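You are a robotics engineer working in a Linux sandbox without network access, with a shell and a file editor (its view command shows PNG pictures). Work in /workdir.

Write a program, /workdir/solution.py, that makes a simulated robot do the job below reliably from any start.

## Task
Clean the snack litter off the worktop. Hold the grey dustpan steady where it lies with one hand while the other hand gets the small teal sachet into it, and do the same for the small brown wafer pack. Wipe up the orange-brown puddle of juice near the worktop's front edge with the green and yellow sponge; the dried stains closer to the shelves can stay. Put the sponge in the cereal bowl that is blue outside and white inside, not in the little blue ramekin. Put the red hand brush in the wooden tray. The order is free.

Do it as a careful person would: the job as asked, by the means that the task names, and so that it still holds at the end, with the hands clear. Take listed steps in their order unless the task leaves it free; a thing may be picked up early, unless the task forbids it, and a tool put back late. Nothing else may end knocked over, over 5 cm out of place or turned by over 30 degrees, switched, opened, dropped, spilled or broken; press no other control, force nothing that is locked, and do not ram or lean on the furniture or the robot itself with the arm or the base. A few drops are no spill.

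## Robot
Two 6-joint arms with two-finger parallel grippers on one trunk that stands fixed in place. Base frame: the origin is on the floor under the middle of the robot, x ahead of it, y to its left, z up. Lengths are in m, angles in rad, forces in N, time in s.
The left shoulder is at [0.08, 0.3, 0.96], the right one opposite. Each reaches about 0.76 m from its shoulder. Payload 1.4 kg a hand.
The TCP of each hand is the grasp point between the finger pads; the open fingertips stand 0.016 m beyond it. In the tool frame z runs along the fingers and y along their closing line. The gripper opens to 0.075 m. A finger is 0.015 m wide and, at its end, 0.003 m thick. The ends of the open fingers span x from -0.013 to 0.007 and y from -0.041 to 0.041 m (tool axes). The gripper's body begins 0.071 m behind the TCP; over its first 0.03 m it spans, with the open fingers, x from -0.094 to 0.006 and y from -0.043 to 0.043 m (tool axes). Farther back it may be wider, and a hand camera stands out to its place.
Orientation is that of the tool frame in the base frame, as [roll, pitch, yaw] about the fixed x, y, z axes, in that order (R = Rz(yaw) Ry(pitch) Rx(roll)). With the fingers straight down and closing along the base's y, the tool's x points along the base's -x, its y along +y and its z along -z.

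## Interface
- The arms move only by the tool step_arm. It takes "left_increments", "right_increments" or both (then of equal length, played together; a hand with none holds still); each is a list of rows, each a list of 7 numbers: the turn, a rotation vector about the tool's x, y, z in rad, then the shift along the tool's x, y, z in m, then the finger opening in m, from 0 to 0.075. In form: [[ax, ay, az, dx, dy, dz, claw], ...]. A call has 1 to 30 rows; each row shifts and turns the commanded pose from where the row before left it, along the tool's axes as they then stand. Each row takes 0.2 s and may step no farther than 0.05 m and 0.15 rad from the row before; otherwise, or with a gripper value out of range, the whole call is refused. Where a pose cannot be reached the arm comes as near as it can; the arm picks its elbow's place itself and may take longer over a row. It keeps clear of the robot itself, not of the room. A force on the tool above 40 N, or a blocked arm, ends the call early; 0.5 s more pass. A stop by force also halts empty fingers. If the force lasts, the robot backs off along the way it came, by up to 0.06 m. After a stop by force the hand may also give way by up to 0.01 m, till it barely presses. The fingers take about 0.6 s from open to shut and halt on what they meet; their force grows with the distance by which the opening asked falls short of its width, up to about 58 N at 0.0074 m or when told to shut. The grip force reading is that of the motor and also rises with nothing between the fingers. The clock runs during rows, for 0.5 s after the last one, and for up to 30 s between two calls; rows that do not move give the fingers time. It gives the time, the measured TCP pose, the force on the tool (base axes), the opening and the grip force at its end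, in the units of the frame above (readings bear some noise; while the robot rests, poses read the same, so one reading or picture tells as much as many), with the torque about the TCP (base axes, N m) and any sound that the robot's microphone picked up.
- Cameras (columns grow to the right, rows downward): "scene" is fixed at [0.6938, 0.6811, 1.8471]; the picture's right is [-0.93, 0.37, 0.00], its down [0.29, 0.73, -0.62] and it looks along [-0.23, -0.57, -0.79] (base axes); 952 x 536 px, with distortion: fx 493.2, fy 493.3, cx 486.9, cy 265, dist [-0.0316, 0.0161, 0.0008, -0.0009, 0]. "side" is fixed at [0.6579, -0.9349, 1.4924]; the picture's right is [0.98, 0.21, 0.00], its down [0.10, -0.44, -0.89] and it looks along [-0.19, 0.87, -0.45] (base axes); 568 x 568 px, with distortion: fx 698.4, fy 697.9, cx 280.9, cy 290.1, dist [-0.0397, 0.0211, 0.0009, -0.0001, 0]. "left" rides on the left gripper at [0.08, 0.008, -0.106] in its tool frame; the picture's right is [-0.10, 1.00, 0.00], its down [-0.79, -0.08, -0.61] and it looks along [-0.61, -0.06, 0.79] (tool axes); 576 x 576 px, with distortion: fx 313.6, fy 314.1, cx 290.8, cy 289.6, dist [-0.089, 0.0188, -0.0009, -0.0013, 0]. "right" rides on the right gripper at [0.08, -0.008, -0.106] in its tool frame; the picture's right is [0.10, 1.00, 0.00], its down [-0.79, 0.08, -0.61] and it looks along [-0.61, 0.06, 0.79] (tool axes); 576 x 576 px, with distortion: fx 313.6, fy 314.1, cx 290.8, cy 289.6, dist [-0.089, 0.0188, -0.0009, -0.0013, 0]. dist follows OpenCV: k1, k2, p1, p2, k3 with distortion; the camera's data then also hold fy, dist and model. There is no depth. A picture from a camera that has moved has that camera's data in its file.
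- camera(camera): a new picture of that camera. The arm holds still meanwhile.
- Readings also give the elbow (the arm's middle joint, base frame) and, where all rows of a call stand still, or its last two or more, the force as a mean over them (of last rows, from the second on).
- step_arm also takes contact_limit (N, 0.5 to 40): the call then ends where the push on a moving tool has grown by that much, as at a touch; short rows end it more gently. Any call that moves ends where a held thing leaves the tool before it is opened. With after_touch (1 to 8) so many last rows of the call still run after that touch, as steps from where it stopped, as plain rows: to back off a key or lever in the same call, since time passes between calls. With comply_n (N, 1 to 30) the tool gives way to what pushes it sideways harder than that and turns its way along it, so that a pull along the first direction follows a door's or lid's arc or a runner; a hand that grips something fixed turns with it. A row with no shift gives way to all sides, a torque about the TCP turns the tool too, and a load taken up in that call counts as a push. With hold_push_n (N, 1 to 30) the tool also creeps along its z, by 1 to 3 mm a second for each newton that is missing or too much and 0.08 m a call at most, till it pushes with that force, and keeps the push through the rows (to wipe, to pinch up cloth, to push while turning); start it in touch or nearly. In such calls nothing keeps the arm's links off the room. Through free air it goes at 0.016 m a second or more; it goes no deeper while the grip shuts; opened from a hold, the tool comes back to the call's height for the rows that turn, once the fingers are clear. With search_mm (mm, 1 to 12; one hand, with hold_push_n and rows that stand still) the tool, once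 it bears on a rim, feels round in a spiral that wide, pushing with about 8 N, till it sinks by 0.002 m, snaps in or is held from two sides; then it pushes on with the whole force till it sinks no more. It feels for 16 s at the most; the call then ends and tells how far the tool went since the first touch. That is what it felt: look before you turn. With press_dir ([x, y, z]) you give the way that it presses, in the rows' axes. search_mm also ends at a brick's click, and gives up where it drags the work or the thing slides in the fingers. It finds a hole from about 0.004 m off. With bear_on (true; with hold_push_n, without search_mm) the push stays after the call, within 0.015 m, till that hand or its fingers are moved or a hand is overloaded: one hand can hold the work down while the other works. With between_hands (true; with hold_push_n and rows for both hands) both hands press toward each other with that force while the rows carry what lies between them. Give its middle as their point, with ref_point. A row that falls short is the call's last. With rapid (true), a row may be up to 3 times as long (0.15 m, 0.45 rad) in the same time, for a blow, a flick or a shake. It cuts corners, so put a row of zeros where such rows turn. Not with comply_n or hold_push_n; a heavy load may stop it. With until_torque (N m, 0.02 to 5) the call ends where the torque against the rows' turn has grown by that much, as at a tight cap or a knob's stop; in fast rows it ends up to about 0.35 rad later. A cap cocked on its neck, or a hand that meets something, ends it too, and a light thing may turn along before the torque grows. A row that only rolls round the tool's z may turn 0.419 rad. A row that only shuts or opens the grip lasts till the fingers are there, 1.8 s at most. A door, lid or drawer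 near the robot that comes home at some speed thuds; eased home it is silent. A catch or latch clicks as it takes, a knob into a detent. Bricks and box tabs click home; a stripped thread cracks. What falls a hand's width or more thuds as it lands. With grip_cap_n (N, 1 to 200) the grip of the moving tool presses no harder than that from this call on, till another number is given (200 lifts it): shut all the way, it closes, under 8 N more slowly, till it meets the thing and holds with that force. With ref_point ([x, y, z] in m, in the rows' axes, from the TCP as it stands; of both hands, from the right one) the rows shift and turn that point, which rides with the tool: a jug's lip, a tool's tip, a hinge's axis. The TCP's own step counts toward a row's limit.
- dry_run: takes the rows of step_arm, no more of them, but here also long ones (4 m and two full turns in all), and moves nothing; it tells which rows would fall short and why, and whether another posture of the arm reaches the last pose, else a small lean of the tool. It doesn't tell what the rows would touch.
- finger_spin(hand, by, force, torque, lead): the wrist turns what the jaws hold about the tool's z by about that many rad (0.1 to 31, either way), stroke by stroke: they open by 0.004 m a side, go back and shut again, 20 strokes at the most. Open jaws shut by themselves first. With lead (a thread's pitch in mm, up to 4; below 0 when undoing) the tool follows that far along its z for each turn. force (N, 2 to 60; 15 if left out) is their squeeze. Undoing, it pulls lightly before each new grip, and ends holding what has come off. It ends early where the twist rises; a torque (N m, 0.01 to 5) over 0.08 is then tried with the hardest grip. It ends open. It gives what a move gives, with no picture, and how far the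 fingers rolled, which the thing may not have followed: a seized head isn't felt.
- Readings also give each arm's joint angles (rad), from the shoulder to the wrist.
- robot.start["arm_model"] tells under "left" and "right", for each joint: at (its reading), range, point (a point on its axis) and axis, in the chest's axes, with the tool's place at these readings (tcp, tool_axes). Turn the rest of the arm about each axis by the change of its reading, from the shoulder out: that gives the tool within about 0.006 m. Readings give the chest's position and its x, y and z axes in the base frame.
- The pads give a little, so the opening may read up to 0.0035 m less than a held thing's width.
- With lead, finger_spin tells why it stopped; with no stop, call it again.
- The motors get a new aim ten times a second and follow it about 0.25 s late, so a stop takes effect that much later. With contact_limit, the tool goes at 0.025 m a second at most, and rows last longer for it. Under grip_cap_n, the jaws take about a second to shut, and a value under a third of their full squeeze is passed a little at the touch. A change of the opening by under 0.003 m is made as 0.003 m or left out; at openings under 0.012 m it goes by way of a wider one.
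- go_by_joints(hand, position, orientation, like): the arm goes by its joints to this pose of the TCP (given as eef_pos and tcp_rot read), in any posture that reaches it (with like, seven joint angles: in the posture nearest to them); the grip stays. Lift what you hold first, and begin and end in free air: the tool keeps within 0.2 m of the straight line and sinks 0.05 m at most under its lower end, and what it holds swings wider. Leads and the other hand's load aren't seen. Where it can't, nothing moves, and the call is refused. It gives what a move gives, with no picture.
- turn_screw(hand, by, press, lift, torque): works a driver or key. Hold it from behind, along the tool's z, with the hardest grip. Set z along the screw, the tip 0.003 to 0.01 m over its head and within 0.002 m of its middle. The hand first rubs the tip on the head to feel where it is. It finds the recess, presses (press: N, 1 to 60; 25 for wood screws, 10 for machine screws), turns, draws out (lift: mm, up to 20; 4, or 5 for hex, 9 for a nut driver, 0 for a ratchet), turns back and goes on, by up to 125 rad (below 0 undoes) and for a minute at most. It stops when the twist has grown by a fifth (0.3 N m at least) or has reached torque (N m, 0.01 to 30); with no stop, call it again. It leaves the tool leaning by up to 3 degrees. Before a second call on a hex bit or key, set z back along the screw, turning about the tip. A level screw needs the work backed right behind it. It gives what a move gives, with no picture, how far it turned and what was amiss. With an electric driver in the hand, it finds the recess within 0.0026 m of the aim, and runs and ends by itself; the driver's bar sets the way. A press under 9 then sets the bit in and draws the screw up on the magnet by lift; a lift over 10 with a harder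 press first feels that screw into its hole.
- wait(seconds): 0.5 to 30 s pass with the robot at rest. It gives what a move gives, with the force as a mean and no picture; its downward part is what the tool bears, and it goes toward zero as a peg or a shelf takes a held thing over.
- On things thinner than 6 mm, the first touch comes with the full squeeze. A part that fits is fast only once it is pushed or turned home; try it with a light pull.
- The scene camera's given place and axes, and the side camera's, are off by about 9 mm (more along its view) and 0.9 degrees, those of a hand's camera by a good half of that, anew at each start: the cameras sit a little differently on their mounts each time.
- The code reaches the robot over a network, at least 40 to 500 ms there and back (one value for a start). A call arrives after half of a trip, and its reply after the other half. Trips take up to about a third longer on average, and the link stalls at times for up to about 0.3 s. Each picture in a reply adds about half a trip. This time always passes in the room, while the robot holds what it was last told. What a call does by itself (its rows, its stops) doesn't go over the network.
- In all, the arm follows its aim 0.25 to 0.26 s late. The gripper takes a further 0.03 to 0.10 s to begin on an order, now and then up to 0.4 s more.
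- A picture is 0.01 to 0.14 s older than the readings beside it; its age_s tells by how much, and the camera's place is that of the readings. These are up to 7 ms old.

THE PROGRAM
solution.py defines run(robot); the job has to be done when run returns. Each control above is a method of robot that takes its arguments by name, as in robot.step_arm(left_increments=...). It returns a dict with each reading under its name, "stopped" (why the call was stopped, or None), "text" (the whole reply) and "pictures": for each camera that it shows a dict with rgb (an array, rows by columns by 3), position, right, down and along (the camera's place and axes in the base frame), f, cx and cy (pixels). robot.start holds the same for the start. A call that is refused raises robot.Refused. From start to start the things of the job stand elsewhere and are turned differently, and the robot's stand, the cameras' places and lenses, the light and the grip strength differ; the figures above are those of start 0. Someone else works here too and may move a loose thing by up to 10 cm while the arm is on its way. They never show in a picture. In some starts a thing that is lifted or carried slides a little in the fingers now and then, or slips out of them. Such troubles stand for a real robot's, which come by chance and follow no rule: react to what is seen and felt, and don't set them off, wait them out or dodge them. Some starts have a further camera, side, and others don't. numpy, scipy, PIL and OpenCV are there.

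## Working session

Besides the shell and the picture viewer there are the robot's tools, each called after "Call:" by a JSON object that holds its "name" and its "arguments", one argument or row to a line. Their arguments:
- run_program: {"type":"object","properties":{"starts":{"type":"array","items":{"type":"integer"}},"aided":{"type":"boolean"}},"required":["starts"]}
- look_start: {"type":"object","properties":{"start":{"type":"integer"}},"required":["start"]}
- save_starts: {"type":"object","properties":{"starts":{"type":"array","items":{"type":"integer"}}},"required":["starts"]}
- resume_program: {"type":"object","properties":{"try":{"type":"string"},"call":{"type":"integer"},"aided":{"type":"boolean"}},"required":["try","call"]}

Start 0 reads:
time_s: 0.0
left_eef_pos: [0.3058, 0.3001, 1.0336]
left_tcp_rot: [3.134, 0.004, 3.133]
left_ft_force: [0.1, -0.2, -0.1]
left_ft_torque: [0.01, 0.03, -0.03]
left_opening: 0.0749
left_finger_force: 0.0
left_joint angles: [0.005, 0.084, 0.0, 1.525, 1.529, 1.578, -0.003]
left_elbow: [0.1021, 0.3, 1.2232]
right_eef_pos: [0.2377, -0.4612, 1.0342]
right_tcp_rot: [3.141, 0.005, 3.135]
right_ft_force: [-0.4, -0.5, -0.4]
right_ft_torque: [0.0, -0.03, 0.02]
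right_opening: 0.0749
right_finger_force: 0.1
right_joint angles: [-0.632, 0.023, 0.0, 1.585, 1.529, 1.567, -0.625]
right_elbow: [0.0809, -0.3151, 1.224]
chest position: [-0.0001, -0.0, 0.96]
chest axes: [[1.0, 0.0, 0.0], [0.0, 1.0, 0.0], [0.0, 0.0, 1.0]]
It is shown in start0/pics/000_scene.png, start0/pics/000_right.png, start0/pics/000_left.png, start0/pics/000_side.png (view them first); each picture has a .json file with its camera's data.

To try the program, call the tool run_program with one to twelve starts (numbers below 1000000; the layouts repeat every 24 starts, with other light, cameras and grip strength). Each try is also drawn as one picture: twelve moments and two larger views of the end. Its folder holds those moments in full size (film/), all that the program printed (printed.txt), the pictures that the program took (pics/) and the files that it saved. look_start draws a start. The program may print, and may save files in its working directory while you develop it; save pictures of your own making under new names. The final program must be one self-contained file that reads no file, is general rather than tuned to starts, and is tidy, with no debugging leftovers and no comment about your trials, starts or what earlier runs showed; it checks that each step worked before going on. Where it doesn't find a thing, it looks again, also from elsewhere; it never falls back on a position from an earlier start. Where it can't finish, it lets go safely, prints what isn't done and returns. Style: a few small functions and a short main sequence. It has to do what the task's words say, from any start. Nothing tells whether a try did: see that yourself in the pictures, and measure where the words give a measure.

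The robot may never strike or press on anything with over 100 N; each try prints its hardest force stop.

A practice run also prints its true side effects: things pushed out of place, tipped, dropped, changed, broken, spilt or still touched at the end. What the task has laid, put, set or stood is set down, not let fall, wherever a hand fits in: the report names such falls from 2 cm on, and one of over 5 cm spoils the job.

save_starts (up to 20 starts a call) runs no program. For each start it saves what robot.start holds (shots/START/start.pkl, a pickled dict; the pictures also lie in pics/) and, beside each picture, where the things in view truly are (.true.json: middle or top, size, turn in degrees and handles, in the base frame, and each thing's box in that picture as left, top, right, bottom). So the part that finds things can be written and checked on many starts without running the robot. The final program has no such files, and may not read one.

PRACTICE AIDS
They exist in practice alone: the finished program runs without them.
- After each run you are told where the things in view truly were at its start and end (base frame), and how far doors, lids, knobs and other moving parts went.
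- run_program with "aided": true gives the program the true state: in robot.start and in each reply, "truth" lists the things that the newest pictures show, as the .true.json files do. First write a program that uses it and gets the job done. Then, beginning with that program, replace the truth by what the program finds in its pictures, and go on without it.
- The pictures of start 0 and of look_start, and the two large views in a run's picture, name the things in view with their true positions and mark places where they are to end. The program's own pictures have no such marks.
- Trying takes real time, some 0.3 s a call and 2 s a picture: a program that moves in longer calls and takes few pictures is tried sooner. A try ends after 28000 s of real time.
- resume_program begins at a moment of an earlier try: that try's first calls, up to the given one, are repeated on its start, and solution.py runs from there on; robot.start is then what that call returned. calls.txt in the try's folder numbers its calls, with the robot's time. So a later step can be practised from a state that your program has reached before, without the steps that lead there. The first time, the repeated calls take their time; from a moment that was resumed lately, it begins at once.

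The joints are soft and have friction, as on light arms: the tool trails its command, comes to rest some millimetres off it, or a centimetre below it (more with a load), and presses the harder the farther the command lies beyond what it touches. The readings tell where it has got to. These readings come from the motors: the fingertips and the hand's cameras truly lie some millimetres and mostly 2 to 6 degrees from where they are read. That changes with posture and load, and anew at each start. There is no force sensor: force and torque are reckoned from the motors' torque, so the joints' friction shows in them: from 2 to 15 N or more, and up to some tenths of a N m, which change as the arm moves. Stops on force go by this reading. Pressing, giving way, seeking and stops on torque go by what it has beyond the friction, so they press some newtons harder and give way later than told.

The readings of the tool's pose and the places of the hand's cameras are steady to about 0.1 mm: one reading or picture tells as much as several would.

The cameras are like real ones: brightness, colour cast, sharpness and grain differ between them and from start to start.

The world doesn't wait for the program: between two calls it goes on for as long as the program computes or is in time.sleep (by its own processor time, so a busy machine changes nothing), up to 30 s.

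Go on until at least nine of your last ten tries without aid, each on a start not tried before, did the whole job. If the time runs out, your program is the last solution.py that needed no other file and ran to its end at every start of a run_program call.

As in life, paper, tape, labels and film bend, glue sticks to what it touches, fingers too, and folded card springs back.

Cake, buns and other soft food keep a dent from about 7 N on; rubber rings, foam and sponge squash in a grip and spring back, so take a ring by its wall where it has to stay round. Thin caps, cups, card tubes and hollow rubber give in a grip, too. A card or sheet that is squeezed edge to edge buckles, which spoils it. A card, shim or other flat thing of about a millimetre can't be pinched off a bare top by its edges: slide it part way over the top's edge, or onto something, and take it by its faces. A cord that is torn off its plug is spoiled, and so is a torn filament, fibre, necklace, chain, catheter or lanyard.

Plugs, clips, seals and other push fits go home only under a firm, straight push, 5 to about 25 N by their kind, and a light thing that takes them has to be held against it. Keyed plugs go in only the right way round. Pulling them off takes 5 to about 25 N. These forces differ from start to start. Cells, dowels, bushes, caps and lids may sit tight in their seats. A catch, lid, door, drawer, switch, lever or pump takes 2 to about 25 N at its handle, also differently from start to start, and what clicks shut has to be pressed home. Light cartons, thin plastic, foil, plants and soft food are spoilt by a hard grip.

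```bash
cd /workdir; ls -laR . | head -50; cat start0/pics/*.json; nproc; free -g; python3 -c "import cv2, numpy, scipy; print(cv2.__version__, numpy.__version__, scipy.__version__)"; pip list 2>/dev/null
```

```text
.:
total 16
drwxr-xr-x  4 agent agent 4096 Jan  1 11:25 .
drwxr-xr-x 22 root  root  4096 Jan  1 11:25 ..
drwxr-xr-x  2 agent agent 4096 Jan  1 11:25 pics
drwxr-xr-x  3 agent agent 4096 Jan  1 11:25 start0

./pics:
total 8
drwxr-xr-x 2 agent agent 4096 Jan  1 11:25 .
drwxr-xr-x 4 agent agent 4096 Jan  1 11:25 ..

./start0:
total 12
drwxr-xr-x 3 agent agent 4096 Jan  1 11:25 .
drwxr-xr-x 4 agent agent 4096 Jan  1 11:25 ..
drwxr-xr-x 2 agent agent 4096 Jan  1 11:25 pics

./start0/pics:
total 2340
drwxr-xr-x 2 agent agent   4096 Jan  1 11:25 .
drwxr-xr-x 3 agent agent   4096 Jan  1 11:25 ..
-rw-r--r-- 1 agent agent    277 Jan  1  1970 000_left.json
-rw-r--r-- 1 agent agent 580717 Jan  1  1970 000_left.png
-rw-r--r-- 1 agent agent    278 Jan  1  1970 000_right.json
-rw-r--r-- 1 agent agent 524987 Jan  1  1970 000_right.png
-rw-r--r-- 1 agent agent    277 Jan  1  1970 000_scene.json
-rw-r--r-- 1 agent agent 796053 Jan  1  1970 000_scene.png
-rw-r--r-- 1 agent agent    275 Jan  1  1970 000_side.json
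-rw-r--r-- 1 agent agent 462347 Jan  1  1970 000_side.png
{"position": [0.2265, 0.3075, 1.1395], "right": [0.1058, 0.9944, 0.0087], "down": [0.7842, -0.0887, 0.614], "along": [0.6113, -0.0582, -0.7893], "f": 313.6, "cx": 290.8, "cy": 289.6, "fy": 314.1, "dist": [-0.089, 0.0188, -0.0009, -0.0013, 0], "model": "radial", "age_s": 0.017}{"position": [0.1581, -0.4689, 1.1392], "right": [-0.0913, 0.9958, 0.0003], "down": [0.7842, 0.0718, 0.6164], "along": [0.6139, 0.0565, -0.7874], "f": 313.6, "cx": 290.8, "cy": 289.6, "fy": 314.1, "dist": [-0.089, 0.0188, -0.0009, -0.0013, 0], "model": "radial", "age_s": 0.038}{"position": [0.6938, 0.6811, 1.8471], "right": [-0.9273, 0.3743, 0.0], "down": [0.2944, 0.7295, -0.6174], "along": [-0.2311, -0.5725, -0.7867], "f": 493.2, "cx": 486.9, "cy": 265.0, "fy": 493.3, "dist": [-0.0316, 0.0161, 0.0008, -0.0009, 0], "model": "radial", "age_s": 0.024}{"position": [0.6579, -0.9349, 1.4924], "right": [0.9774, 0.2115, 0.0], "down": [0.095, -0.4388, -0.8936], "along": [-0.189, 0.8734, -0.4489], "f": 698.4, "cx": 280.9, "cy": 290.1, "fy": 697.9, "dist": [-0.0397, 0.0211, 0.0009, -0.0001, 0], "model": "radial", "age_s": 0.037}2
               total        used        free      shared  buff/cache   available
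Mem:               3           0           3           0           0           3
Swap:              0           0           0
4.12.0 2.3.5 1.16.1
```

View /workdir/start0/pics/000_scene.png

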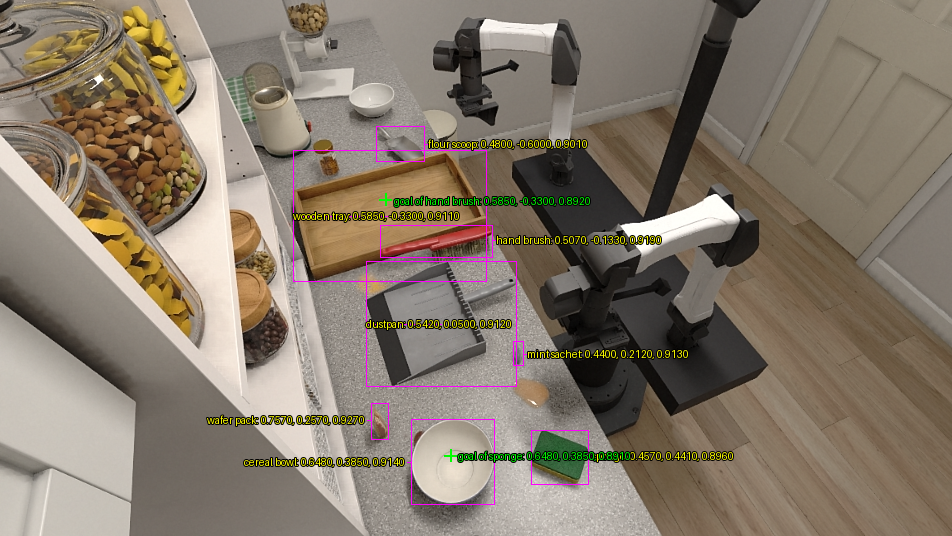

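View /workdir/start0/pics/000_right.png

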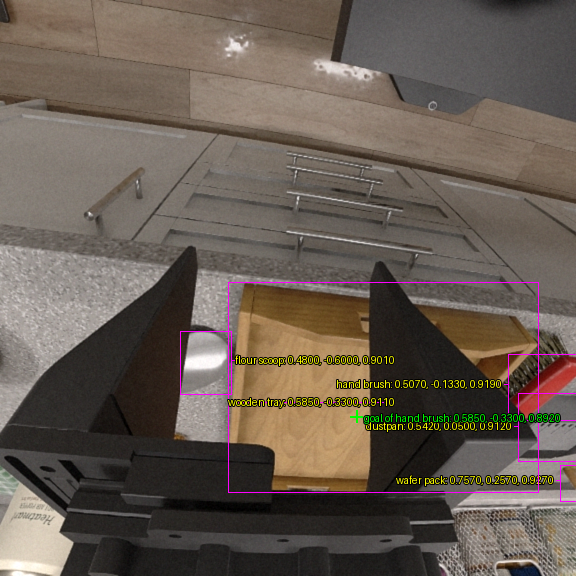

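View /workdir/start0/pics/000_left.png

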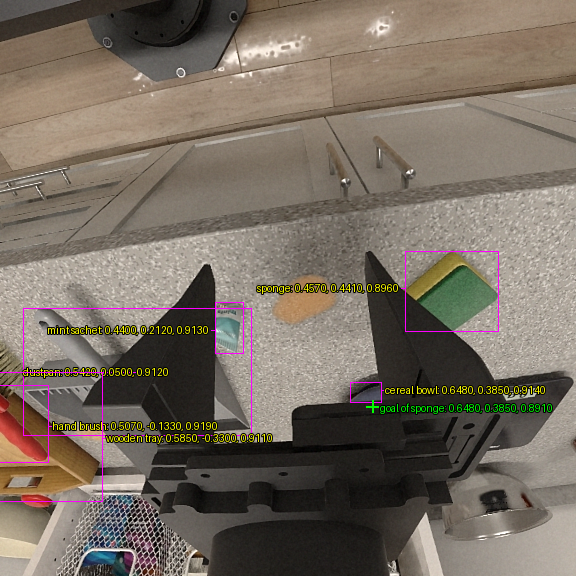

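View /workdir/start0/pics/000_side.png

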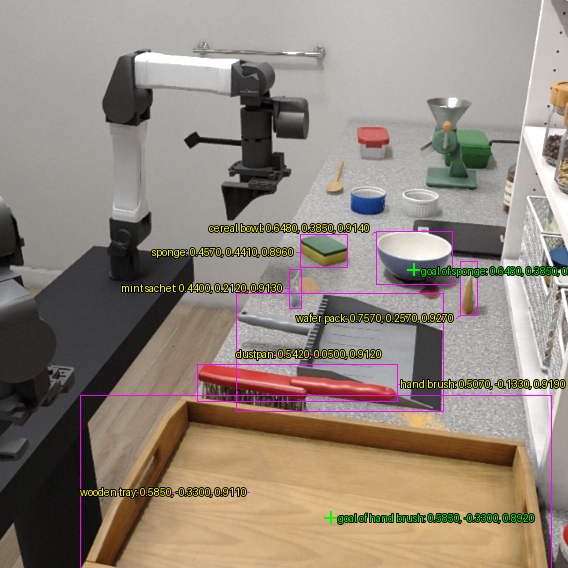

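Call:
{"name": "save_starts", "arguments": {
  "starts": [0,1,2,3,4,5,6,7,8,9,10,11]
}}

```text
shots/0: start.pkl, pics/000_scene.true.json, pics/000_right.true.json, pics/000_left.true.json, pics/000_side.true.json
shots/1: start.pkl, pics/000_scene.true.json, pics/000_right.true.json, pics/000_left.true.json, pics/000_side.true.json
shots/2: start.pkl, pics/000_scene.true.json, pics/000_right.true.json, pics/000_left.true.json, pics/000_side.true.json
shots/3: start.pkl, pics/000_scene.true.json, pics/000_right.true.json, pics/000_left.true.json, pics/000_side.true.json
shots/4: start.pkl, pics/000_scene.true.json, pics/000_right.true.json, pics/000_left.true.json, pics/000_side.true.json
shots/5: start.pkl, pics/000_scene.true.json, pics/000_right.true.json, pics/000_left.true.json, pics/000_side.true.json
shots/6: start.pkl, pics/000_scene.true.json, pics/000_right.true.json, pics/000_left.true.json, pics/000_side.true.json
shots/7: start.pkl, pics/000_scene.true.json, pics/000_right.true.json, pics/000_left.true.json, pics/000_side.true.json
shots/8: start.pkl, pics/000_scene.true.json, pics/000_right.true.json, pics/000_left.true.json, pics/000_side.true.json
shots/9: start.pkl, pics/000_scene.true.json, pics/000_right.true.json, pics/000_left.true.json, pics/000_side.true.json
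shots/10: start.pkl, pics/000_scene.true.json, pics/000_right.true.json, pics/000_left.true.json, pics/000_side.true.json
shots/11: start.pkl, pics/000_scene.true.json, pics/000_right.true.json, pics/000_left.true.json, pics/000_side.true.json
```

```bash
cd /workdir; ls -R shots/0; cat shots/0/pics/000_scene.true.json; echo; cat shots/0/pics/000_side.true.json; echo; python3 -c "
import pickle,numpy as np
s=pickle.load(open('shots/0/start.pkl','rb'))
for k,v in s.items():
    if k=='pictures':
        for c,p in v.items(): print(c,{a:(b if a!='rgb' else b.shape) for a,b in p.items()})
    else: print(k,':',v)
"
```

```text
shots/0:
pics
start.pkl

shots/0/pics:
000_left.json
000_left.png
000_left.true.json
000_right.json
000_right.png
000_right.true.json
000_scene.json
000_scene.png
000_scene.true.json
000_side.json
000_side.png
000_side.true.json
{"time_s": 0.0, "things": [{"name": "dustpan", "centre": [0.542, 0.05, 0.912], "size": [0.343, 0.245, 0.064], "yaw": 0.0, "tilt": 0, "foot_top_z": [0.88, 0.944], "handles": [[0.423, 0.05, 0.929]], "box": [366, 261, 516, 386]}, {"name": "mint sachet", "centre": [0.44, 0.212, 0.913], "size": [0.032, 0.018, 0.066], "yaw": -101.0, "tilt": 0, "foot_top_z": [0.88, 0.946], "box": [513, 341, 523, 365]}, {"name": "wafer pack", "centre": [0.757, 0.257, 0.927], "size": [0.036, 0.024, 0.094], "yaw": -99.0, "tilt": 0, "foot_top_z": [0.88, 0.974], "box": [371, 403, 388, 439]}, {"name": "sponge", "centre": [0.457, 0.441, 0.896], "corners": [[0.51, 0.431, 0.883], [0.447, 0.494, 0.897], [0.404, 0.451, 0.883], [0.468, 0.388, 0.883]], "top_z": 0.912, "box": [531, 430, 588, 484]}, {"name": "cereal bowl", "centre": [0.648, 0.385, 0.914], "size": [0.15, 0.148, 0.068], "yaw": -84.0, "tilt": 0, "foot_top_z": [0.88, 0.948], "box": [411, 419, 494, 504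]}, {"name": "hand brush", "centre": [0.507, -0.133, 0.919], "size": [0.284, 0.036, 0.078], "yaw": 176.0, "tilt": 0, "foot_top_z": [0.88, 0.958], "handles": [[0.591, -0.138, 0.943]], "box": [380, 225, 492, 257]}, {"name": "wooden tray", "centre": [0.585, -0.33, 0.911], "size": [0.46, 0.31, 0.062], "yaw": 0.0, "tilt": 0, "foot_top_z": [0.88, 0.942], "handles": [[0.36, -0.33, 0.936], [0.809, -0.33, 0.936]], "box": [293, 150, 486, 281]}, {"name": "flour scoop", "centre": [0.48, -0.6, 0.901], "size": [0.219, 0.075, 0.041], "yaw": -70.0, "tilt": 0, "foot_top_z": [0.88, 0.921], "handles": [[0.504, -0.661, 0.905]], "box": [376, 126, 424, 161]}]}
{"time_s": 0.0, "things": [{"name": "dustpan", "centre": [0.542, 0.05, 0.912], "size": [0.343, 0.245, 0.064], "yaw": 0.0, "tilt": 0, "foot_top_z": [0.88, 0.944], "handles": [[0.423, 0.05, 0.929]], "box": [236, 293, 443, 411]}, {"name": "mint sachet", "centre": [0.44, 0.212, 0.913], "size": [0.032, 0.018, 0.066], "yaw": -101.0, "tilt": 0, "foot_top_z": [0.88, 0.946], "box": [289, 269, 301, 308]}, {"name": "wafer pack", "centre": [0.757, 0.257, 0.927], "size": [0.036, 0.024, 0.094], "yaw": -99.0, "tilt": 0, "foot_top_z": [0.88, 0.974], "box": [460, 261, 477, 315]}, {"name": "sponge", "centre": [0.457, 0.441, 0.896], "corners": [[0.51, 0.431, 0.883], [0.447, 0.494, 0.897], [0.404, 0.451, 0.883], [0.468, 0.388, 0.883]], "top_z": 0.912, "box": [300, 234, 347, 267]}, {"name": "cereal bowl", "centre": [0.648, 0.385, 0.914], "size": [0.15, 0.148, 0.068], "yaw": -84.0, "tilt": 0, "foot_top_z": [0.88, 0.948], "box": [376, 231, 452, 284]}, {"name": "hand brush", "centre": [0.507, -0.133, 0.919], "size": [0.284, 0.036, 0.078], "yaw": 176.0, "tilt": 0, "foot_top_z": [0.88, 0.958], "handles": [[0.591, -0.138, 0.943]], "box": [197, 364, 397, 401]}, {"name":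 "wooden tray", "centre": [0.585, -0.33, 0.911], "size": [0.46, 0.31, 0.062], "yaw": 0.0, "tilt": 0, "foot_top_z": [0.88, 0.942], "handles": [[0.36, -0.33, 0.936], [0.809, -0.33, 0.936]], "box": [80, 395, 551, 584]}, {"name": "flour scoop", "centre": [0.48, -0.6, 0.901], "size": [0.219, 0.075, 0.041], "yaw": -70.0, "tilt": 0, "foot_top_z": [0.88, 0.921], "handles": [[0.504, -0.661, 0.905]]}]}
stopped : None
text : time_s: 0.0
left_eef_pos: [0.3058, 0.3001, 1.0336]
left_tcp_rot: [3.134, 0.004, 3.133]
left_ft_force: [0.1, -0.2, -0.1]
left_ft_torque: [0.01, 0.03, -0.03]
left_opening: 0.0749
left_finger_force: 0.0
left_joint angles: [0.005, 0.084, 0.0, 1.525, 1.529, 1.578, -0.003]
left_elbow: [0.1021, 0.3, 1.2232]
right_eef_pos: [0.2377, -0.4612, 1.0342]
right_tcp_rot: [3.141, 0.005, 3.135]
right_ft_force: [-0.4, -0.5, -0.4]
right_ft_torque: [0.0, -0.03, 0.02]
right_opening: 0.0749
right_finger_force: 0.1
right_joint angles: [-0.632, 0.023, 0.0, 1.585, 1.529, 1.567, -0.625]
right_elbow: [0.0809, -0.3151, 1.224]
chest position: [-0.0001, -0.0, 0.96]
chest axes: [[1.0, 0.0, 0.0], [0.0, 1.0, 0.0], [0.0, 0.0, 1.0]]
time_s : 0.0
left_eef_pos : [0.3058, 0.3001, 1.0336]
left_tcp_rot : [3.134, 0.004, 3.133]
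left_ft_force : [0.1, -0.2, -0.1]
left_ft_torque : [0.01, 0.03, -0.03]
left_opening : 0.0749
left_finger_force : 0.0
left_joint angles : [0.005, 0.084, 0.0, 1.525, 1.529, 1.578, -0.003]
left_elbow : [0.1021, 0.3, 1.2232]
right_eef_pos : [0.2377, -0.4612, 1.0342]
right_tcp_rot : [3.141, 0.005, 3.135]
right_ft_force : [-0.4, -0.5, -0.4]
right_ft_torque : [0.0, -0.03, 0.02]
right_opening : 0.0749
right_finger_force : 0.1
right_joint angles : [-0.632, 0.023, 0.0, 1.585, 1.529, 1.567, -0.625]
right_elbow : [0.0809, -0.3151, 1.224]
chest position : [-0.0001, -0.0, 0.96]
chest axes : [[1.0, 0.0, 0.0], [0.0, 1.0, 0.0], [0.0, 0.0, 1.0]]
scene {'position': array([0.6938, 0.6811, 1.8471]), 'right': array([-0.9273,  0.3743,  0.    ]), 'down': array([ 0.2944,  0.7295, -0.6174]), 'along': array([-0.2311, -0.5725, -0.7867]), 'f': 493.2, 'cx': 486.9, 'cy': 265.0, 'fy': 493.3, 'dist': array([-0.0316,  0.0161,  0.0008, -0.0009,  0.    ]), 'model': 'radial', 'age_s': 0.024, 'rgb': (536, 952, 3)}
right {'position': array([ 0.1581, -0.4689,  1.1392]), 'right': array([-9.130e-02,  9.958e-01,  3.000e-04]), 'down': array([0.7842, 0.0718, 0.6164]), 'along': array([ 0.6139,  0.0565, -0.7874]), 'f': 313.6, 'cx': 290.8, 'cy': 289.6, 'fy': 314.1, 'dist': array([-0.089 ,  0.0188, -0.0009, -0.0013,  0.    ]), 'model': 'radial', 'age_s': 0.038, 'rgb': (576, 576, 3)}
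left {'position': array([0.2265, 0.3075, 1.1395]), 'right': array([0.1058, 0.9944, 0.0087]), 'down': array([ 0.7842, -0.0887,  0.614 ]), 'along': array([ 0.6113, -0.0582, -0.7893]), 'f': 313.6, 'cx': 290.8, 'cy': 289.6, 'fy': 314.1, 'dist': array([-0.089 ,  0.0188, -0.0009, -0.0013,  0.    ]), 'model': 'radial', 'age_s': 0.017, 'rgb': (576, 576, 3)}
side {'position': array([ 0.6579, -0.9349,  1.4924]), 'right': array([0.9774, 0.2115, 0.    ]), 'down': array([ 0.095 , -0.4388, -0.8936]), 'along': array([-0.189 ,  0.8734, -0.4489]), 'f': 698.4, 'cx': 280.9, 'cy': 290.1, 'fy': 697.9, 'dist': array([-0.0397,  0.0211,  0.0009, -0.0001,  0.    ]), 'model': 'radial', 'age_s': 0.037, 'rgb': (568, 568, 3)}
arm_model : {'left': {'at': [0.00489, 0.08308, 0.0, 1.52542, 1.52943, 1.57813, -0.00367], 'range': [[-2.58309, 3.01942], [-1.53589, 2.05949], [0.0, 0.0], [0.03491, 3.05433], [-1.53589, 1.53589], [0.03491, 3.10669], [-2.05949, 2.05949]], 'point': [[0.06, 0.3, -0.0409], [0.08, 0.2999, 0.0], [0.08, 0.2999, 0.0], [0.1019, 0.2998, 0.2631], [0.349, 0.2986, 0.3138], [0.3888, 0.2984, 0.24], [0.3494, 0.2989, 0.2045]], 'axis': [[0.0, 0.0, -1.0], [0.0048, 1.0, 0.0], [0.0, 0.0, 0.0], [0.0048, 1.0, 0.0], [0.0048, 1.0, 0.0], [1.0, -0.0048, 0.0039], [-0.0039, -0.0073, 1.0]], 'slides': [False, False, False, False, False, False, False], 'tcp': [0.3059, 0.3002, 0.0734], 'tool_axes': [[-1.0, 0.0085, -0.0038], [0.0084, 0.9999, 0.0073], [0.0039, 0.0073, -1.0]]}, 'right': {'at': [-0.63198, 0.02356, 0.0, 1.58424, 1.52926, 1.56748, -0.6257], 'range': [[-2.58309, 3.01942], [-1.53589, 2.05949], [0.0, 0.0], [0.03491, 3.05433], [-1.53589, 1.53589], [0.03491, 3.10669], [-2.05949, 2.05949]], 'point': [[0.06, -0.3, -0.0409], [0.0762, -0.3118, 0.0], [0.0762, -0.3118, 0.0], [0.0812, -0.3155, 0.2639], [0.2805,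 -0.4614, 0.3148], [0.3126, -0.485, 0.241], [0.281, -0.4616, 0.2055]], 'axis': [[0.0, 0.0, 1.0], [0.5908, 0.8068, 0.0], [0.0, 0.0, 0.0], [0.5908, 0.8068, 0.0], [0.5908, 0.8068, 0.0], [-0.8068, 0.5908, -0.0046], [0.0057, 0.0, -1.0]], 'slides': [False, False, False, False, False, False, False], 'tcp': [0.2377, -0.4614, 0.0743], 'tool_axes': [[-1.0, 0.0064, -0.0057], [0.0064, 1.0, 0.0], [0.0057, 0.0, -1.0]]}}
```

```bash
cd /workdir; mkdir -p tools view; cat > tools/mont.py <<'E'
import sys,cv2,numpy as np
def mont(ims,cols,scale=1.0):
    ims=[cv2.resize(i,None,fx=scale,fy=scale,interpolation=cv2.INTER_AREA if scale<1 else cv2.INTER_CUBIC) for i in ims]
    h=max(i.shape[0] for i in ims);w=max(i.shape[1] for i in ims)
    rows=(len(ims)+cols-1)//cols
    o=np.zeros((rows*h,cols*w,3),np.uint8)
    for k,i in enumerate(ims):
        o[k//cols*h:k//cols*h+i.shape[0],k%cols*w:k%cols*w+i.shape[1]]=i
    return o
if __name__=='__main__':
    out,cols,scale=sys.argv[1],int(sys.argv[2]),float(sys.argv[3])
    ims=[]
    for f in sys.argv[4:]:
        i=cv2.imread(f)
        if i is None: continue
        cv2.putText(i,f[-34:],(4,16),0,0.5,(0,255,255),1); ims.append(i)
    cv2.imwrite(out,mont(ims,cols,scale))
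E
python3 tools/mont.py view/a.png 2 1 shots/{1,2,3,4,5,6}/pics/000_scene.png
python3 - <<'E'
import json,glob,pickle
for s in range(12):
    t={}
    for f in glob.glob(f'shots/{s}/pics/*.true.json'):
        for x in json.load(open(f))['things']: t[x['name']]=x
    st=pickle.load(open(f'shots/{s}/start.pkl','rb'))
    print('---',s,list(st['pictures']),st['left_eef_pos'],st['right_eef_pos'],st['pictures']['scene']['position'],st['pictures']['scene']['f'],st['pictures']['scene']['rgb'].shape)
    for n,x in t.items(): print('  ',n,x['centre'],x.get('size'),x.get('yaw'),x.get('tilt'),x.get('handles',''),x.get('corners',''))
E
```

```text
--- 0 ['scene', 'right', 'left', 'side'] [0.3058, 0.3001, 1.0336] [0.2377, -0.4612, 1.0342] [0.6938 0.6811 1.8471] 493.2 (536, 952, 3)
   dustpan [0.542, 0.05, 0.912] [0.343, 0.245, 0.064] 0.0 0 [[0.423, 0.05, 0.929]] 
   mint sachet [0.44, 0.212, 0.913] [0.032, 0.018, 0.066] -101.0 0  
   wafer pack [0.757, 0.257, 0.927] [0.036, 0.024, 0.094] -99.0 0  
   sponge [0.457, 0.441, 0.896] None None None  [[0.51, 0.431, 0.883], [0.447, 0.494, 0.897], [0.404, 0.451, 0.883], [0.468, 0.388, 0.883]]
   cereal bowl [0.648, 0.385, 0.914] [0.15, 0.148, 0.068] -84.0 0  
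   hand brush [0.507, -0.133, 0.919] [0.284, 0.036, 0.078] 176.0 0 [[0.591, -0.138, 0.943]] 
   wooden tray [0.585, -0.33, 0.911] [0.46, 0.31, 0.062] 0.0 0 [[0.36, -0.33, 0.936], [0.809, -0.33, 0.936]] 
   flour scoop [0.48, -0.6, 0.901] [0.219, 0.075, 0.041] -70.0 0 [[0.504, -0.661, 0.905]] 
--- 1 ['scene', 'right', 'left', 'side'] [0.305, 0.3027, 1.0334] [0.2378, -0.4615, 1.0344] [0.0569 0.5544 1.8687] 491.8 (536, 952, 3)
   dustpan [0.542, 0.05, 0.912] [0.343, 0.245, 0.064] 0.0 0 [[0.423, 0.05, 0.929]] 
   mint sachet [0.544, 0.303, 0.913] [0.032, 0.018, 0.066] -40.0 0  
   wafer pack [0.762, 0.218, 0.927] [0.036, 0.024, 0.094] 119.0 0  
   sponge [0.404, 0.453, 0.896] None None None  [[0.458, 0.458, 0.897], [0.379, 0.501, 0.883], [0.35, 0.448, 0.897], [0.429, 0.405, 0.909]]
   cereal bowl [0.693, 0.386, 0.914] [0.15, 0.148, 0.068] -171.0 0  
   hand brush [0.479, -0.125, 0.919] [0.284, 0.036, 0.078] 0.0 0 [[0.394, -0.125, 0.943]] 
   wooden tray [0.585, -0.33, 0.911] [0.46, 0.31, 0.062] 0.0 0 [[0.36, -0.33, 0.936], [0.809, -0.33, 0.936]] 
   flour scoop [0.48, -0.6, 0.901] [0.219, 0.075, 0.041] -70.0 0 [[0.504, -0.661, 0.905]] 
   kitchen scale tare button [0.664, 0.535, 0.899] None None None [[0.664, 0.535, 0.901]] 
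--- 2 ['scene', 'right', 'left', 'side'] [0.3059, 0.301, 1.0332] [0.2367, -0.4634, 1.035] [0.6144 0.9254 1.614 ] 545.1 (536, 952, 3)
   dustpan [0.492, 0.0, 0.912] [0.343, 0.245, 0.064] 0.0 0 [[0.373, 0.0, 0.929]] 
   mint sachet [0.482, 0.225, 0.913] [0.032, 0.018, 0.066] -77.0 0  
   wafer pack [0.488, 0.173, 0.927] [0.036, 0.024, 0.094] 21.0 0  
   sponge [0.368, 0.484, 0.896] None None None  [[0.405, 0.445, 0.883], [0.39, 0.533, 0.883], [0.331, 0.523, 0.883], [0.346, 0.435, 0.897]]
   cereal bowl [0.614, 0.32, 0.914] [0.15, 0.148, 0.068] -84.0 0  
   hand brush [0.596, -0.176, 0.919] [0.284, 0.036, 0.078] -175.0 0 [[0.681, -0.168, 0.943]] 
   wooden tray [0.535, -0.38, 0.911] [0.46, 0.31, 0.062] 0.0 0 [[0.31, -0.38, 0.936], [0.759, -0.38, 0.936]] 
   flour scoop [0.43, -0.65, 0.901] [0.219, 0.075, 0.041] -70.0 0 [[0.454, -0.711, 0.905]] 
   kitchen scale tare button [0.614, 0.485, 0.899] None None None [[0.614, 0.485, 0.901]] 
--- 3 ['scene', 'right', 'left', 'side'] [0.3029, 0.2987, 1.0319] [0.237, -0.4629, 1.0348] [ 0.6195 -0.8016  1.8781] 410.8 (536, 952, 3)
   dustpan [0.504, -0.09, 0.912] [0.343, 0.245, 0.064] -3.0 0 [[0.386, -0.085, 0.929]] 
   mint sachet [0.592, 0.133, 0.913] [0.032, 0.018, 0.066] -158.0 0  
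   wafer pack [0.669, 0.138, 0.927] [0.036, 0.024, 0.094] 52.0 0  
   sponge [0.427, 0.41, 0.896] None None None  [[0.481, 0.41, 0.897], [0.407, 0.46, 0.883], [0.373, 0.41, 0.897], [0.447, 0.36, 0.909]]
   cereal bowl [0.55, 0.24, 0.914] [0.15, 0.148, 0.068] -90.0 0  
   hand brush [0.604, -0.278, 0.919] [0.284, 0.036, 0.078] -173.0 0 [[0.688, -0.268, 0.943]] 
   wooden tray [0.535, -0.48, 0.911] [0.46, 0.31, 0.062] 0.0 0 [[0.31, -0.48, 0.936], [0.759, -0.48, 0.936]] 
   kitchen scale tare button [0.614, 0.385, 0.899] None None None [[0.614, 0.385, 0.901]] 
   flour scoop [0.43, -0.75, 0.901] [0.219, 0.075, 0.041] -70.0 0 [[0.454, -0.811, 0.905]] 
   ramekin [0.47, 0.61, 0.903] [0.09, 0.088, 0.046] -90.0 0  
   kitchen scale [0.7, 0.44, 0.889] [0.17, 0.22, 0.018] -90.0 0  
--- 4 ['scene', 'right', 'left', 'side'] [0.303, 0.2999, 1.0321] [0.2362, -0.4632, 1.0343] [0.4511 0.7303 1.7277] 476.6 (536, 952, 3)
   dustpan [0.652, -0.005, 0.912] [0.343, 0.245, 0.064] 3.0 0 [[0.534, -0.012, 0.929]] 
   mint sachet [0.56, 0.222, 0.913] [0.032, 0.018, 0.066] 117.0 0  
   wafer pack [0.655, 0.198, 0.927] [0.036, 0.024, 0.094] -137.0 0  
   sponge [0.536, 0.37, 0.896] None None None  [[0.581, 0.4, 0.883], [0.525, 0.423, 0.897], [0.491, 0.34, 0.909], [0.547, 0.317, 0.883]]
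   cereal bowl [0.687, 0.346, 0.914] [0.15, 0.148, 0.068] 8.0 0  
   hand brush [0.479, -0.175, 0.919] [0.284, 0.036, 0.078] 0.0 0 [[0.394, -0.175, 0.943]] 
   wooden tray [0.585, -0.38, 0.911] [0.46, 0.31, 0.062] 0.0 0 [[0.36, -0.38, 0.936], [0.809, -0.38, 0.936]] 
   flour scoop [0.48, -0.65, 0.901] [0.219, 0.075, 0.041] -70.0 0 [[0.504, -0.711, 0.905]] 
   kitchen scale tare button [0.664, 0.485, 0.899] None None None [[0.664, 0.485, 0.901]] 
--- 5 ['scene', 'right', 'left', 'side'] [0.3059, 0.3004, 1.0333] [0.2383, -0.4616, 1.0346] [0.5646 0.807  1.791 ] 465.5 (536, 952, 3)
   dustpan [0.542, 0.0, 0.912] [0.343, 0.245, 0.064] 0.0 0 [[0.423, 0.0, 0.929]] 
   mint sachet [0.575, 0.171, 0.913] [0.032, 0.018, 0.066] -168.0 0  
   wafer pack [0.519, 0.226, 0.927] [0.036, 0.024, 0.094] -174.0 0  
   sponge [0.479, 0.512, 0.896] None None None  [[0.524, 0.482, 0.897], [0.524, 0.542, 0.883], [0.434, 0.542, 0.883], [0.434, 0.482, 0.883]]
   cereal bowl [0.683, 0.333, 0.914] [0.15, 0.148, 0.068] -141.0 0  
   hand brush [0.479, -0.175, 0.919] [0.284, 0.036, 0.078] 0.0 0 [[0.394, -0.175, 0.943]] 
   wooden tray [0.585, -0.38, 0.911] [0.46, 0.31, 0.062] 0.0 0 [[0.36, -0.38, 0.936], [0.809, -0.38, 0.936]] 
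   flour scoop [0.48, -0.65, 0.901] [0.219, 0.075, 0.041] -70.0 0 [[0.504, -0.711, 0.905]] 
   kitchen scale tare button [0.664, 0.485, 0.899] None None None [[0.664, 0.485, 0.901]] 
--- 6 ['scene', 'right', 'left', 'side'] [0.3029, 0.3025, 1.0322] [0.2367, -0.4628, 1.0345] [ 0.6011 -0.9072  1.5774] 515.2 (536, 952, 3)
   dustpan [0.542, 0.05, 0.912] [0.343, 0.245, 0.064] 0.0 0 [[0.423, 0.05, 0.929]] 
   mint sachet [0.504, 0.239, 0.913] [0.032, 0.018, 0.066] -66.0 0  
   wafer pack [0.586, 0.228, 0.927] [0.036, 0.024, 0.094] 138.0 0  
   sponge [0.418, 0.432, 0.896] None None None  [[0.472, 0.437, 0.883], [0.434, 0.484, 0.883], [0.364, 0.427, 0.897], [0.402, 0.38, 0.883]]
   cereal bowl [0.712, 0.342, 0.914] [0.15, 0.148, 0.068] -178.0 0  
   hand brush [0.479, -0.125, 0.919] [0.284, 0.036, 0.078] 0.0 0 [[0.394, -0.125, 0.943]] 
   wooden tray [0.585, -0.33, 0.911] [0.46, 0.31, 0.062] 0.0 0 [[0.36, -0.33, 0.936], [0.809, -0.33, 0.936]] 
   flour scoop [0.48, -0.6, 0.901] [0.219, 0.075, 0.041] -70.0 0 [[0.504, -0.661, 0.905]] 
--- 7 ['scene', 'right', 'left', 'side'] [0.3063, 0.3, 1.0334] [0.238, -0.4619, 1.0345] [ 0.7427 -0.7689  1.803 ] 433.2 (536, 952, 3)
   dustpan [0.542, 0.0, 0.912] [0.343, 0.245, 0.064] 0.0 0 [[0.423, 0.0, 0.929]] 
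   mint sachet [0.387, 0.149, 0.913] [0.032, 0.018, 0.066] -11.0 0  
   wafer pack [0.712, 0.173, 0.927] [0.036, 0.024, 0.094] 158.0 0  
   sponge [0.504, 0.422, 0.896] None None None  [[0.555, 0.44, 0.909], [0.507, 0.476, 0.883], [0.453, 0.404, 0.883], [0.501, 0.368, 0.897]]
   cereal bowl [0.687, 0.318, 0.914] [0.15, 0.148, 0.068] 85.0 0  
   hand brush [0.479, -0.175, 0.919] [0.284, 0.036, 0.078] 0.0 0 [[0.394, -0.175, 0.943]] 
   wooden tray [0.585, -0.38, 0.911] [0.46, 0.31, 0.062] 0.0 0 [[0.36, -0.38, 0.936], [0.809, -0.38, 0.936]] 
   flour scoop [0.48, -0.65, 0.901] [0.219, 0.075, 0.041] -70.0 0 [[0.504, -0.711, 0.905]] 
   kitchen scale tare button [0.664, 0.485, 0.899] None None None [[0.664, 0.485, 0.901]] 
--- 8 ['scene', 'right', 'left', 'side'] [0.3053, 0.2998, 0.8852] [0.3066, -0.3006, 0.8846] [0.3594 0.856  1.6374] 480.3 (536, 952, 3)
   dustpan [0.65, 0.014, 0.912] [0.343, 0.245, 0.064] 179.0 0 [[0.768, 0.011, 0.929]] 
   mint sachet [0.544, 0.175, 0.913] [0.032, 0.018, 0.066] -42.0 0  
   wafer pack [0.658, 0.226, 0.927] [0.036, 0.024, 0.094] -36.0 0  
   sponge [0.483, 0.44, 0.896] None None None  [[0.524, 0.406, 0.897], [0.499, 0.491, 0.883], [0.442, 0.474, 0.897], [0.467, 0.389, 0.909]]
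   cereal bowl [0.65, 0.34, 0.914] [0.15, 0.148, 0.068] -90.0 0  
   hand brush [0.529, -0.175, 0.919] [0.284, 0.036, 0.078] 0.0 0 [[0.444, -0.175, 0.943]] 
   wooden tray [0.635, -0.38, 0.911] [0.46, 0.31, 0.062] 0.0 0 [[0.41, -0.38, 0.936], [0.859, -0.38, 0.936]] 
   flour scoop [0.53, -0.65, 0.901] [0.219, 0.075, 0.041] -70.0 0 [[0.554, -0.711, 0.905]] 
   kitchen scale tare button [0.714, 0.485, 0.899] None None None [[0.714, 0.485, 0.901]] 
--- 9 ['scene', 'right', 'left', 'side'] [0.3059, 0.3005, 1.0331] [0.2381, -0.4614, 1.0343] [ 0.5065 -0.9327  1.6277] 527.6 (536, 952, 3)
   dustpan [0.542, 0.0, 0.912] [0.343, 0.245, 0.064] 0.0 0 [[0.423, 0.0, 0.929]] 
   mint sachet [0.525, 0.214, 0.913] [0.032, 0.018, 0.066] -9.0 0  
   wafer pack [0.577, 0.193, 0.927] [0.036, 0.024, 0.094] 131.0 0  
   sponge [0.424, 0.427, 0.896] None None None  [[0.457, 0.469, 0.883], [0.398, 0.474, 0.883], [0.39, 0.385, 0.897], [0.45, 0.38, 0.883]]
   cereal bowl [0.666, 0.332, 0.914] [0.15, 0.148, 0.068] 46.0 0  
   hand brush [0.579, -0.178, 0.919] [0.284, 0.036, 0.078] 178.0 0 [[0.663, -0.181, 0.943]] 
   wooden tray [0.585, -0.38, 0.911] [0.46, 0.31, 0.062] 0.0 0 [[0.36, -0.38, 0.936], [0.809, -0.38, 0.936]] 
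   flour scoop [0.48, -0.65, 0.901] [0.219, 0.075, 0.041] -70.0 0 [[0.504, -0.711, 0.905]] 
   kitchen scale tare button [0.664, 0.485, 0.899] None None None [[0.664, 0.485, 0.901]] 
--- 10 ['scene', 'right', 'left', 'side'] [0.3064, 0.2989, 1.0337] [0.2389, -0.4627, 1.0346] [ 0.7243 -1.1818  1.8543] 704.9 (536, 952, 3)
   dustpan [0.496, 0.042, 0.912] [0.343, 0.245, 0.064] -1.0 0 [[0.378, 0.043, 0.929]] 
   mint sachet [0.586, 0.229, 0.913] [0.032, 0.018, 0.066] 154.0 0  
   wafer pack [0.733, 0.157, 0.927] [0.036, 0.024, 0.094] -9.0 0  
   sponge [0.421, 0.479, 0.896] None None None  [[0.473, 0.465, 0.883], [0.414, 0.532, 0.883], [0.369, 0.493, 0.897], [0.428, 0.426, 0.909]]
   cereal bowl [0.6, 0.34, 0.914] [0.15, 0.148, 0.068] -90.0 0  
   hand brush [0.479, -0.175, 0.919] [0.284, 0.036, 0.078] 0.0 0 [[0.394, -0.175, 0.943]] 
   wooden tray [0.585, -0.38, 0.911] [0.46, 0.31, 0.062] 0.0 0 [[0.36, -0.38, 0.936], [0.809, -0.38, 0.936]] 
   flour scoop [0.48, -0.65, 0.901] [0.219, 0.075, 0.041] -70.0 0 [[0.504, -0.711, 0.905]] 
   kitchen scale tare button [0.664, 0.485, 0.899] None None None [[0.664, 0.485, 0.901]] 
--- 11 ['scene', 'right', 'left', 'side'] [0.3061, 0.3024, 1.0331] [0.237, -0.4626, 1.0346] [ 0.5056 -1.1976  1.7578] 704.9 (536, 952, 3)
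   dustpan [0.542, 0.05, 0.912] [0.343, 0.245, 0.064] 0.0 0 [[0.423, 0.05, 0.929]] 
   mint sachet [0.52, 0.203, 0.913] [0.032, 0.018, 0.066] 134.0 0  
   wafer pack [0.75, 0.237, 0.927] [0.036, 0.024, 0.094] -157.0 0  
   sponge [0.462, 0.556, 0.896] None None None  [[0.514, 0.543, 0.883], [0.454, 0.609, 0.909], [0.41, 0.569, 0.883], [0.47, 0.503, 0.883]]
   cereal bowl [0.622, 0.377, 0.914] [0.15, 0.148, 0.068] 114.0 0  
   hand brush [0.479, -0.125, 0.919] [0.284, 0.036, 0.078] 0.0 0 [[0.394, -0.125, 0.943]] 
   wooden tray [0.585, -0.33, 0.911] [0.46, 0.31, 0.062] 0.0 0 [[0.36, -0.33, 0.936], [0.809, -0.33, 0.936]] 
   flour scoop [0.48, -0.6, 0.901] [0.219, 0.075, 0.041] -70.0 0 [[0.504, -0.661, 0.905]] 
   kitchen scale tare button [0.664, 0.535, 0.899] None None None [[0.664, 0.535, 0.901]] 
```

View /workdir/view/a.png

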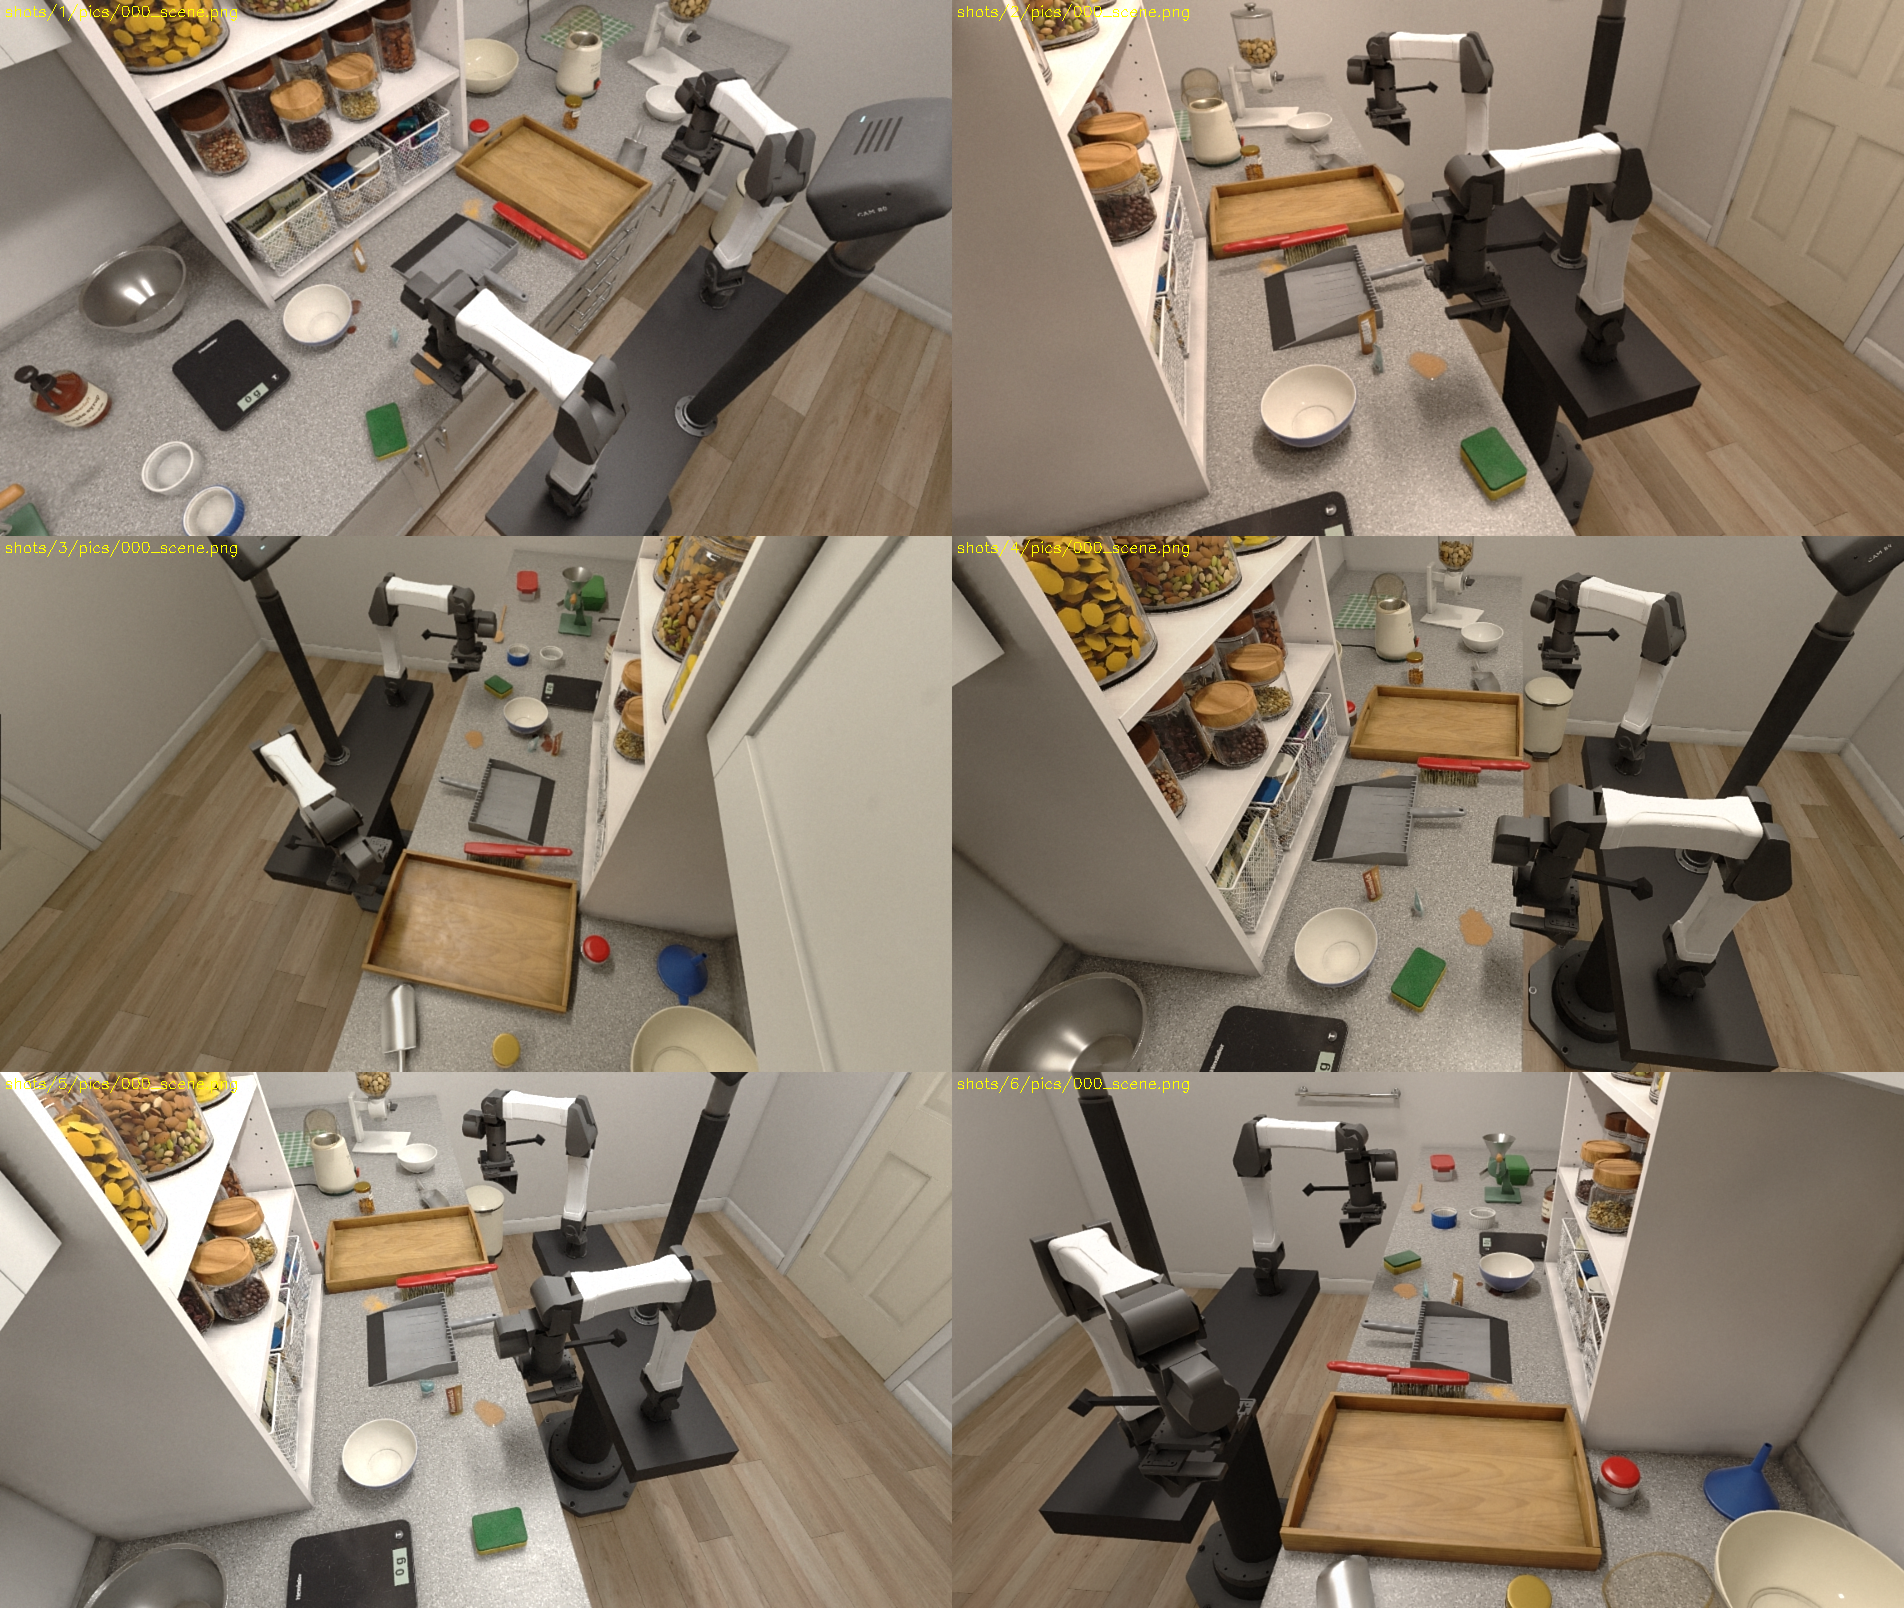

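Call:
{"name": "save_starts", "arguments": {
  "starts": [12,13,14,15,16,17,18,19,20,21,22,23]
}}

```text
shots/12: start.pkl, pics/000_scene.true.json, pics/000_right.true.json, pics/000_left.true.json, pics/000_side.true.json
shots/13: start.pkl, pics/000_scene.true.json, pics/000_right.true.json, pics/000_left.true.json, pics/000_side.true.json
shots/14: start.pkl, pics/000_scene.true.json, pics/000_right.true.json, pics/000_left.true.json, pics/000_side.true.json
shots/15: start.pkl, pics/000_scene.true.json, pics/000_right.true.json, pics/000_left.true.json, pics/000_side.true.json
shots/16: start.pkl, pics/000_scene.true.json, pics/000_right.true.json, pics/000_left.true.json, pics/000_side.true.json
shots/17: start.pkl, pics/000_scene.true.json, pics/000_right.true.json, pics/000_left.true.json, pics/000_side.true.json
shots/18: start.pkl, pics/000_scene.true.json, pics/000_right.true.json, pics/000_left.true.json, pics/000_side.true.json
shots/19: start.pkl, pics/000_scene.true.json, pics/000_right.true.json, pics/000_left.true.json, pics/000_side.true.json
shots/20: start.pkl, pics/000_scene.true.json, pics/000_right.true.json, pics/000_left.true.json, pics/000_side.true.json
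shots/21: start.pkl, pics/000_scene.true.json, pics/000_right.true.json, pics/000_left.true.json, pics/000_side.true.json
shots/22: start.pkl, pics/000_scene.true.json, pics/000_right.true.json, pics/000_left.true.json, pics/000_side.true.json
shots/23: start.pkl, pics/000_scene.true.json, pics/000_right.true.json, pics/000_left.true.json, pics/000_side.true.json
```

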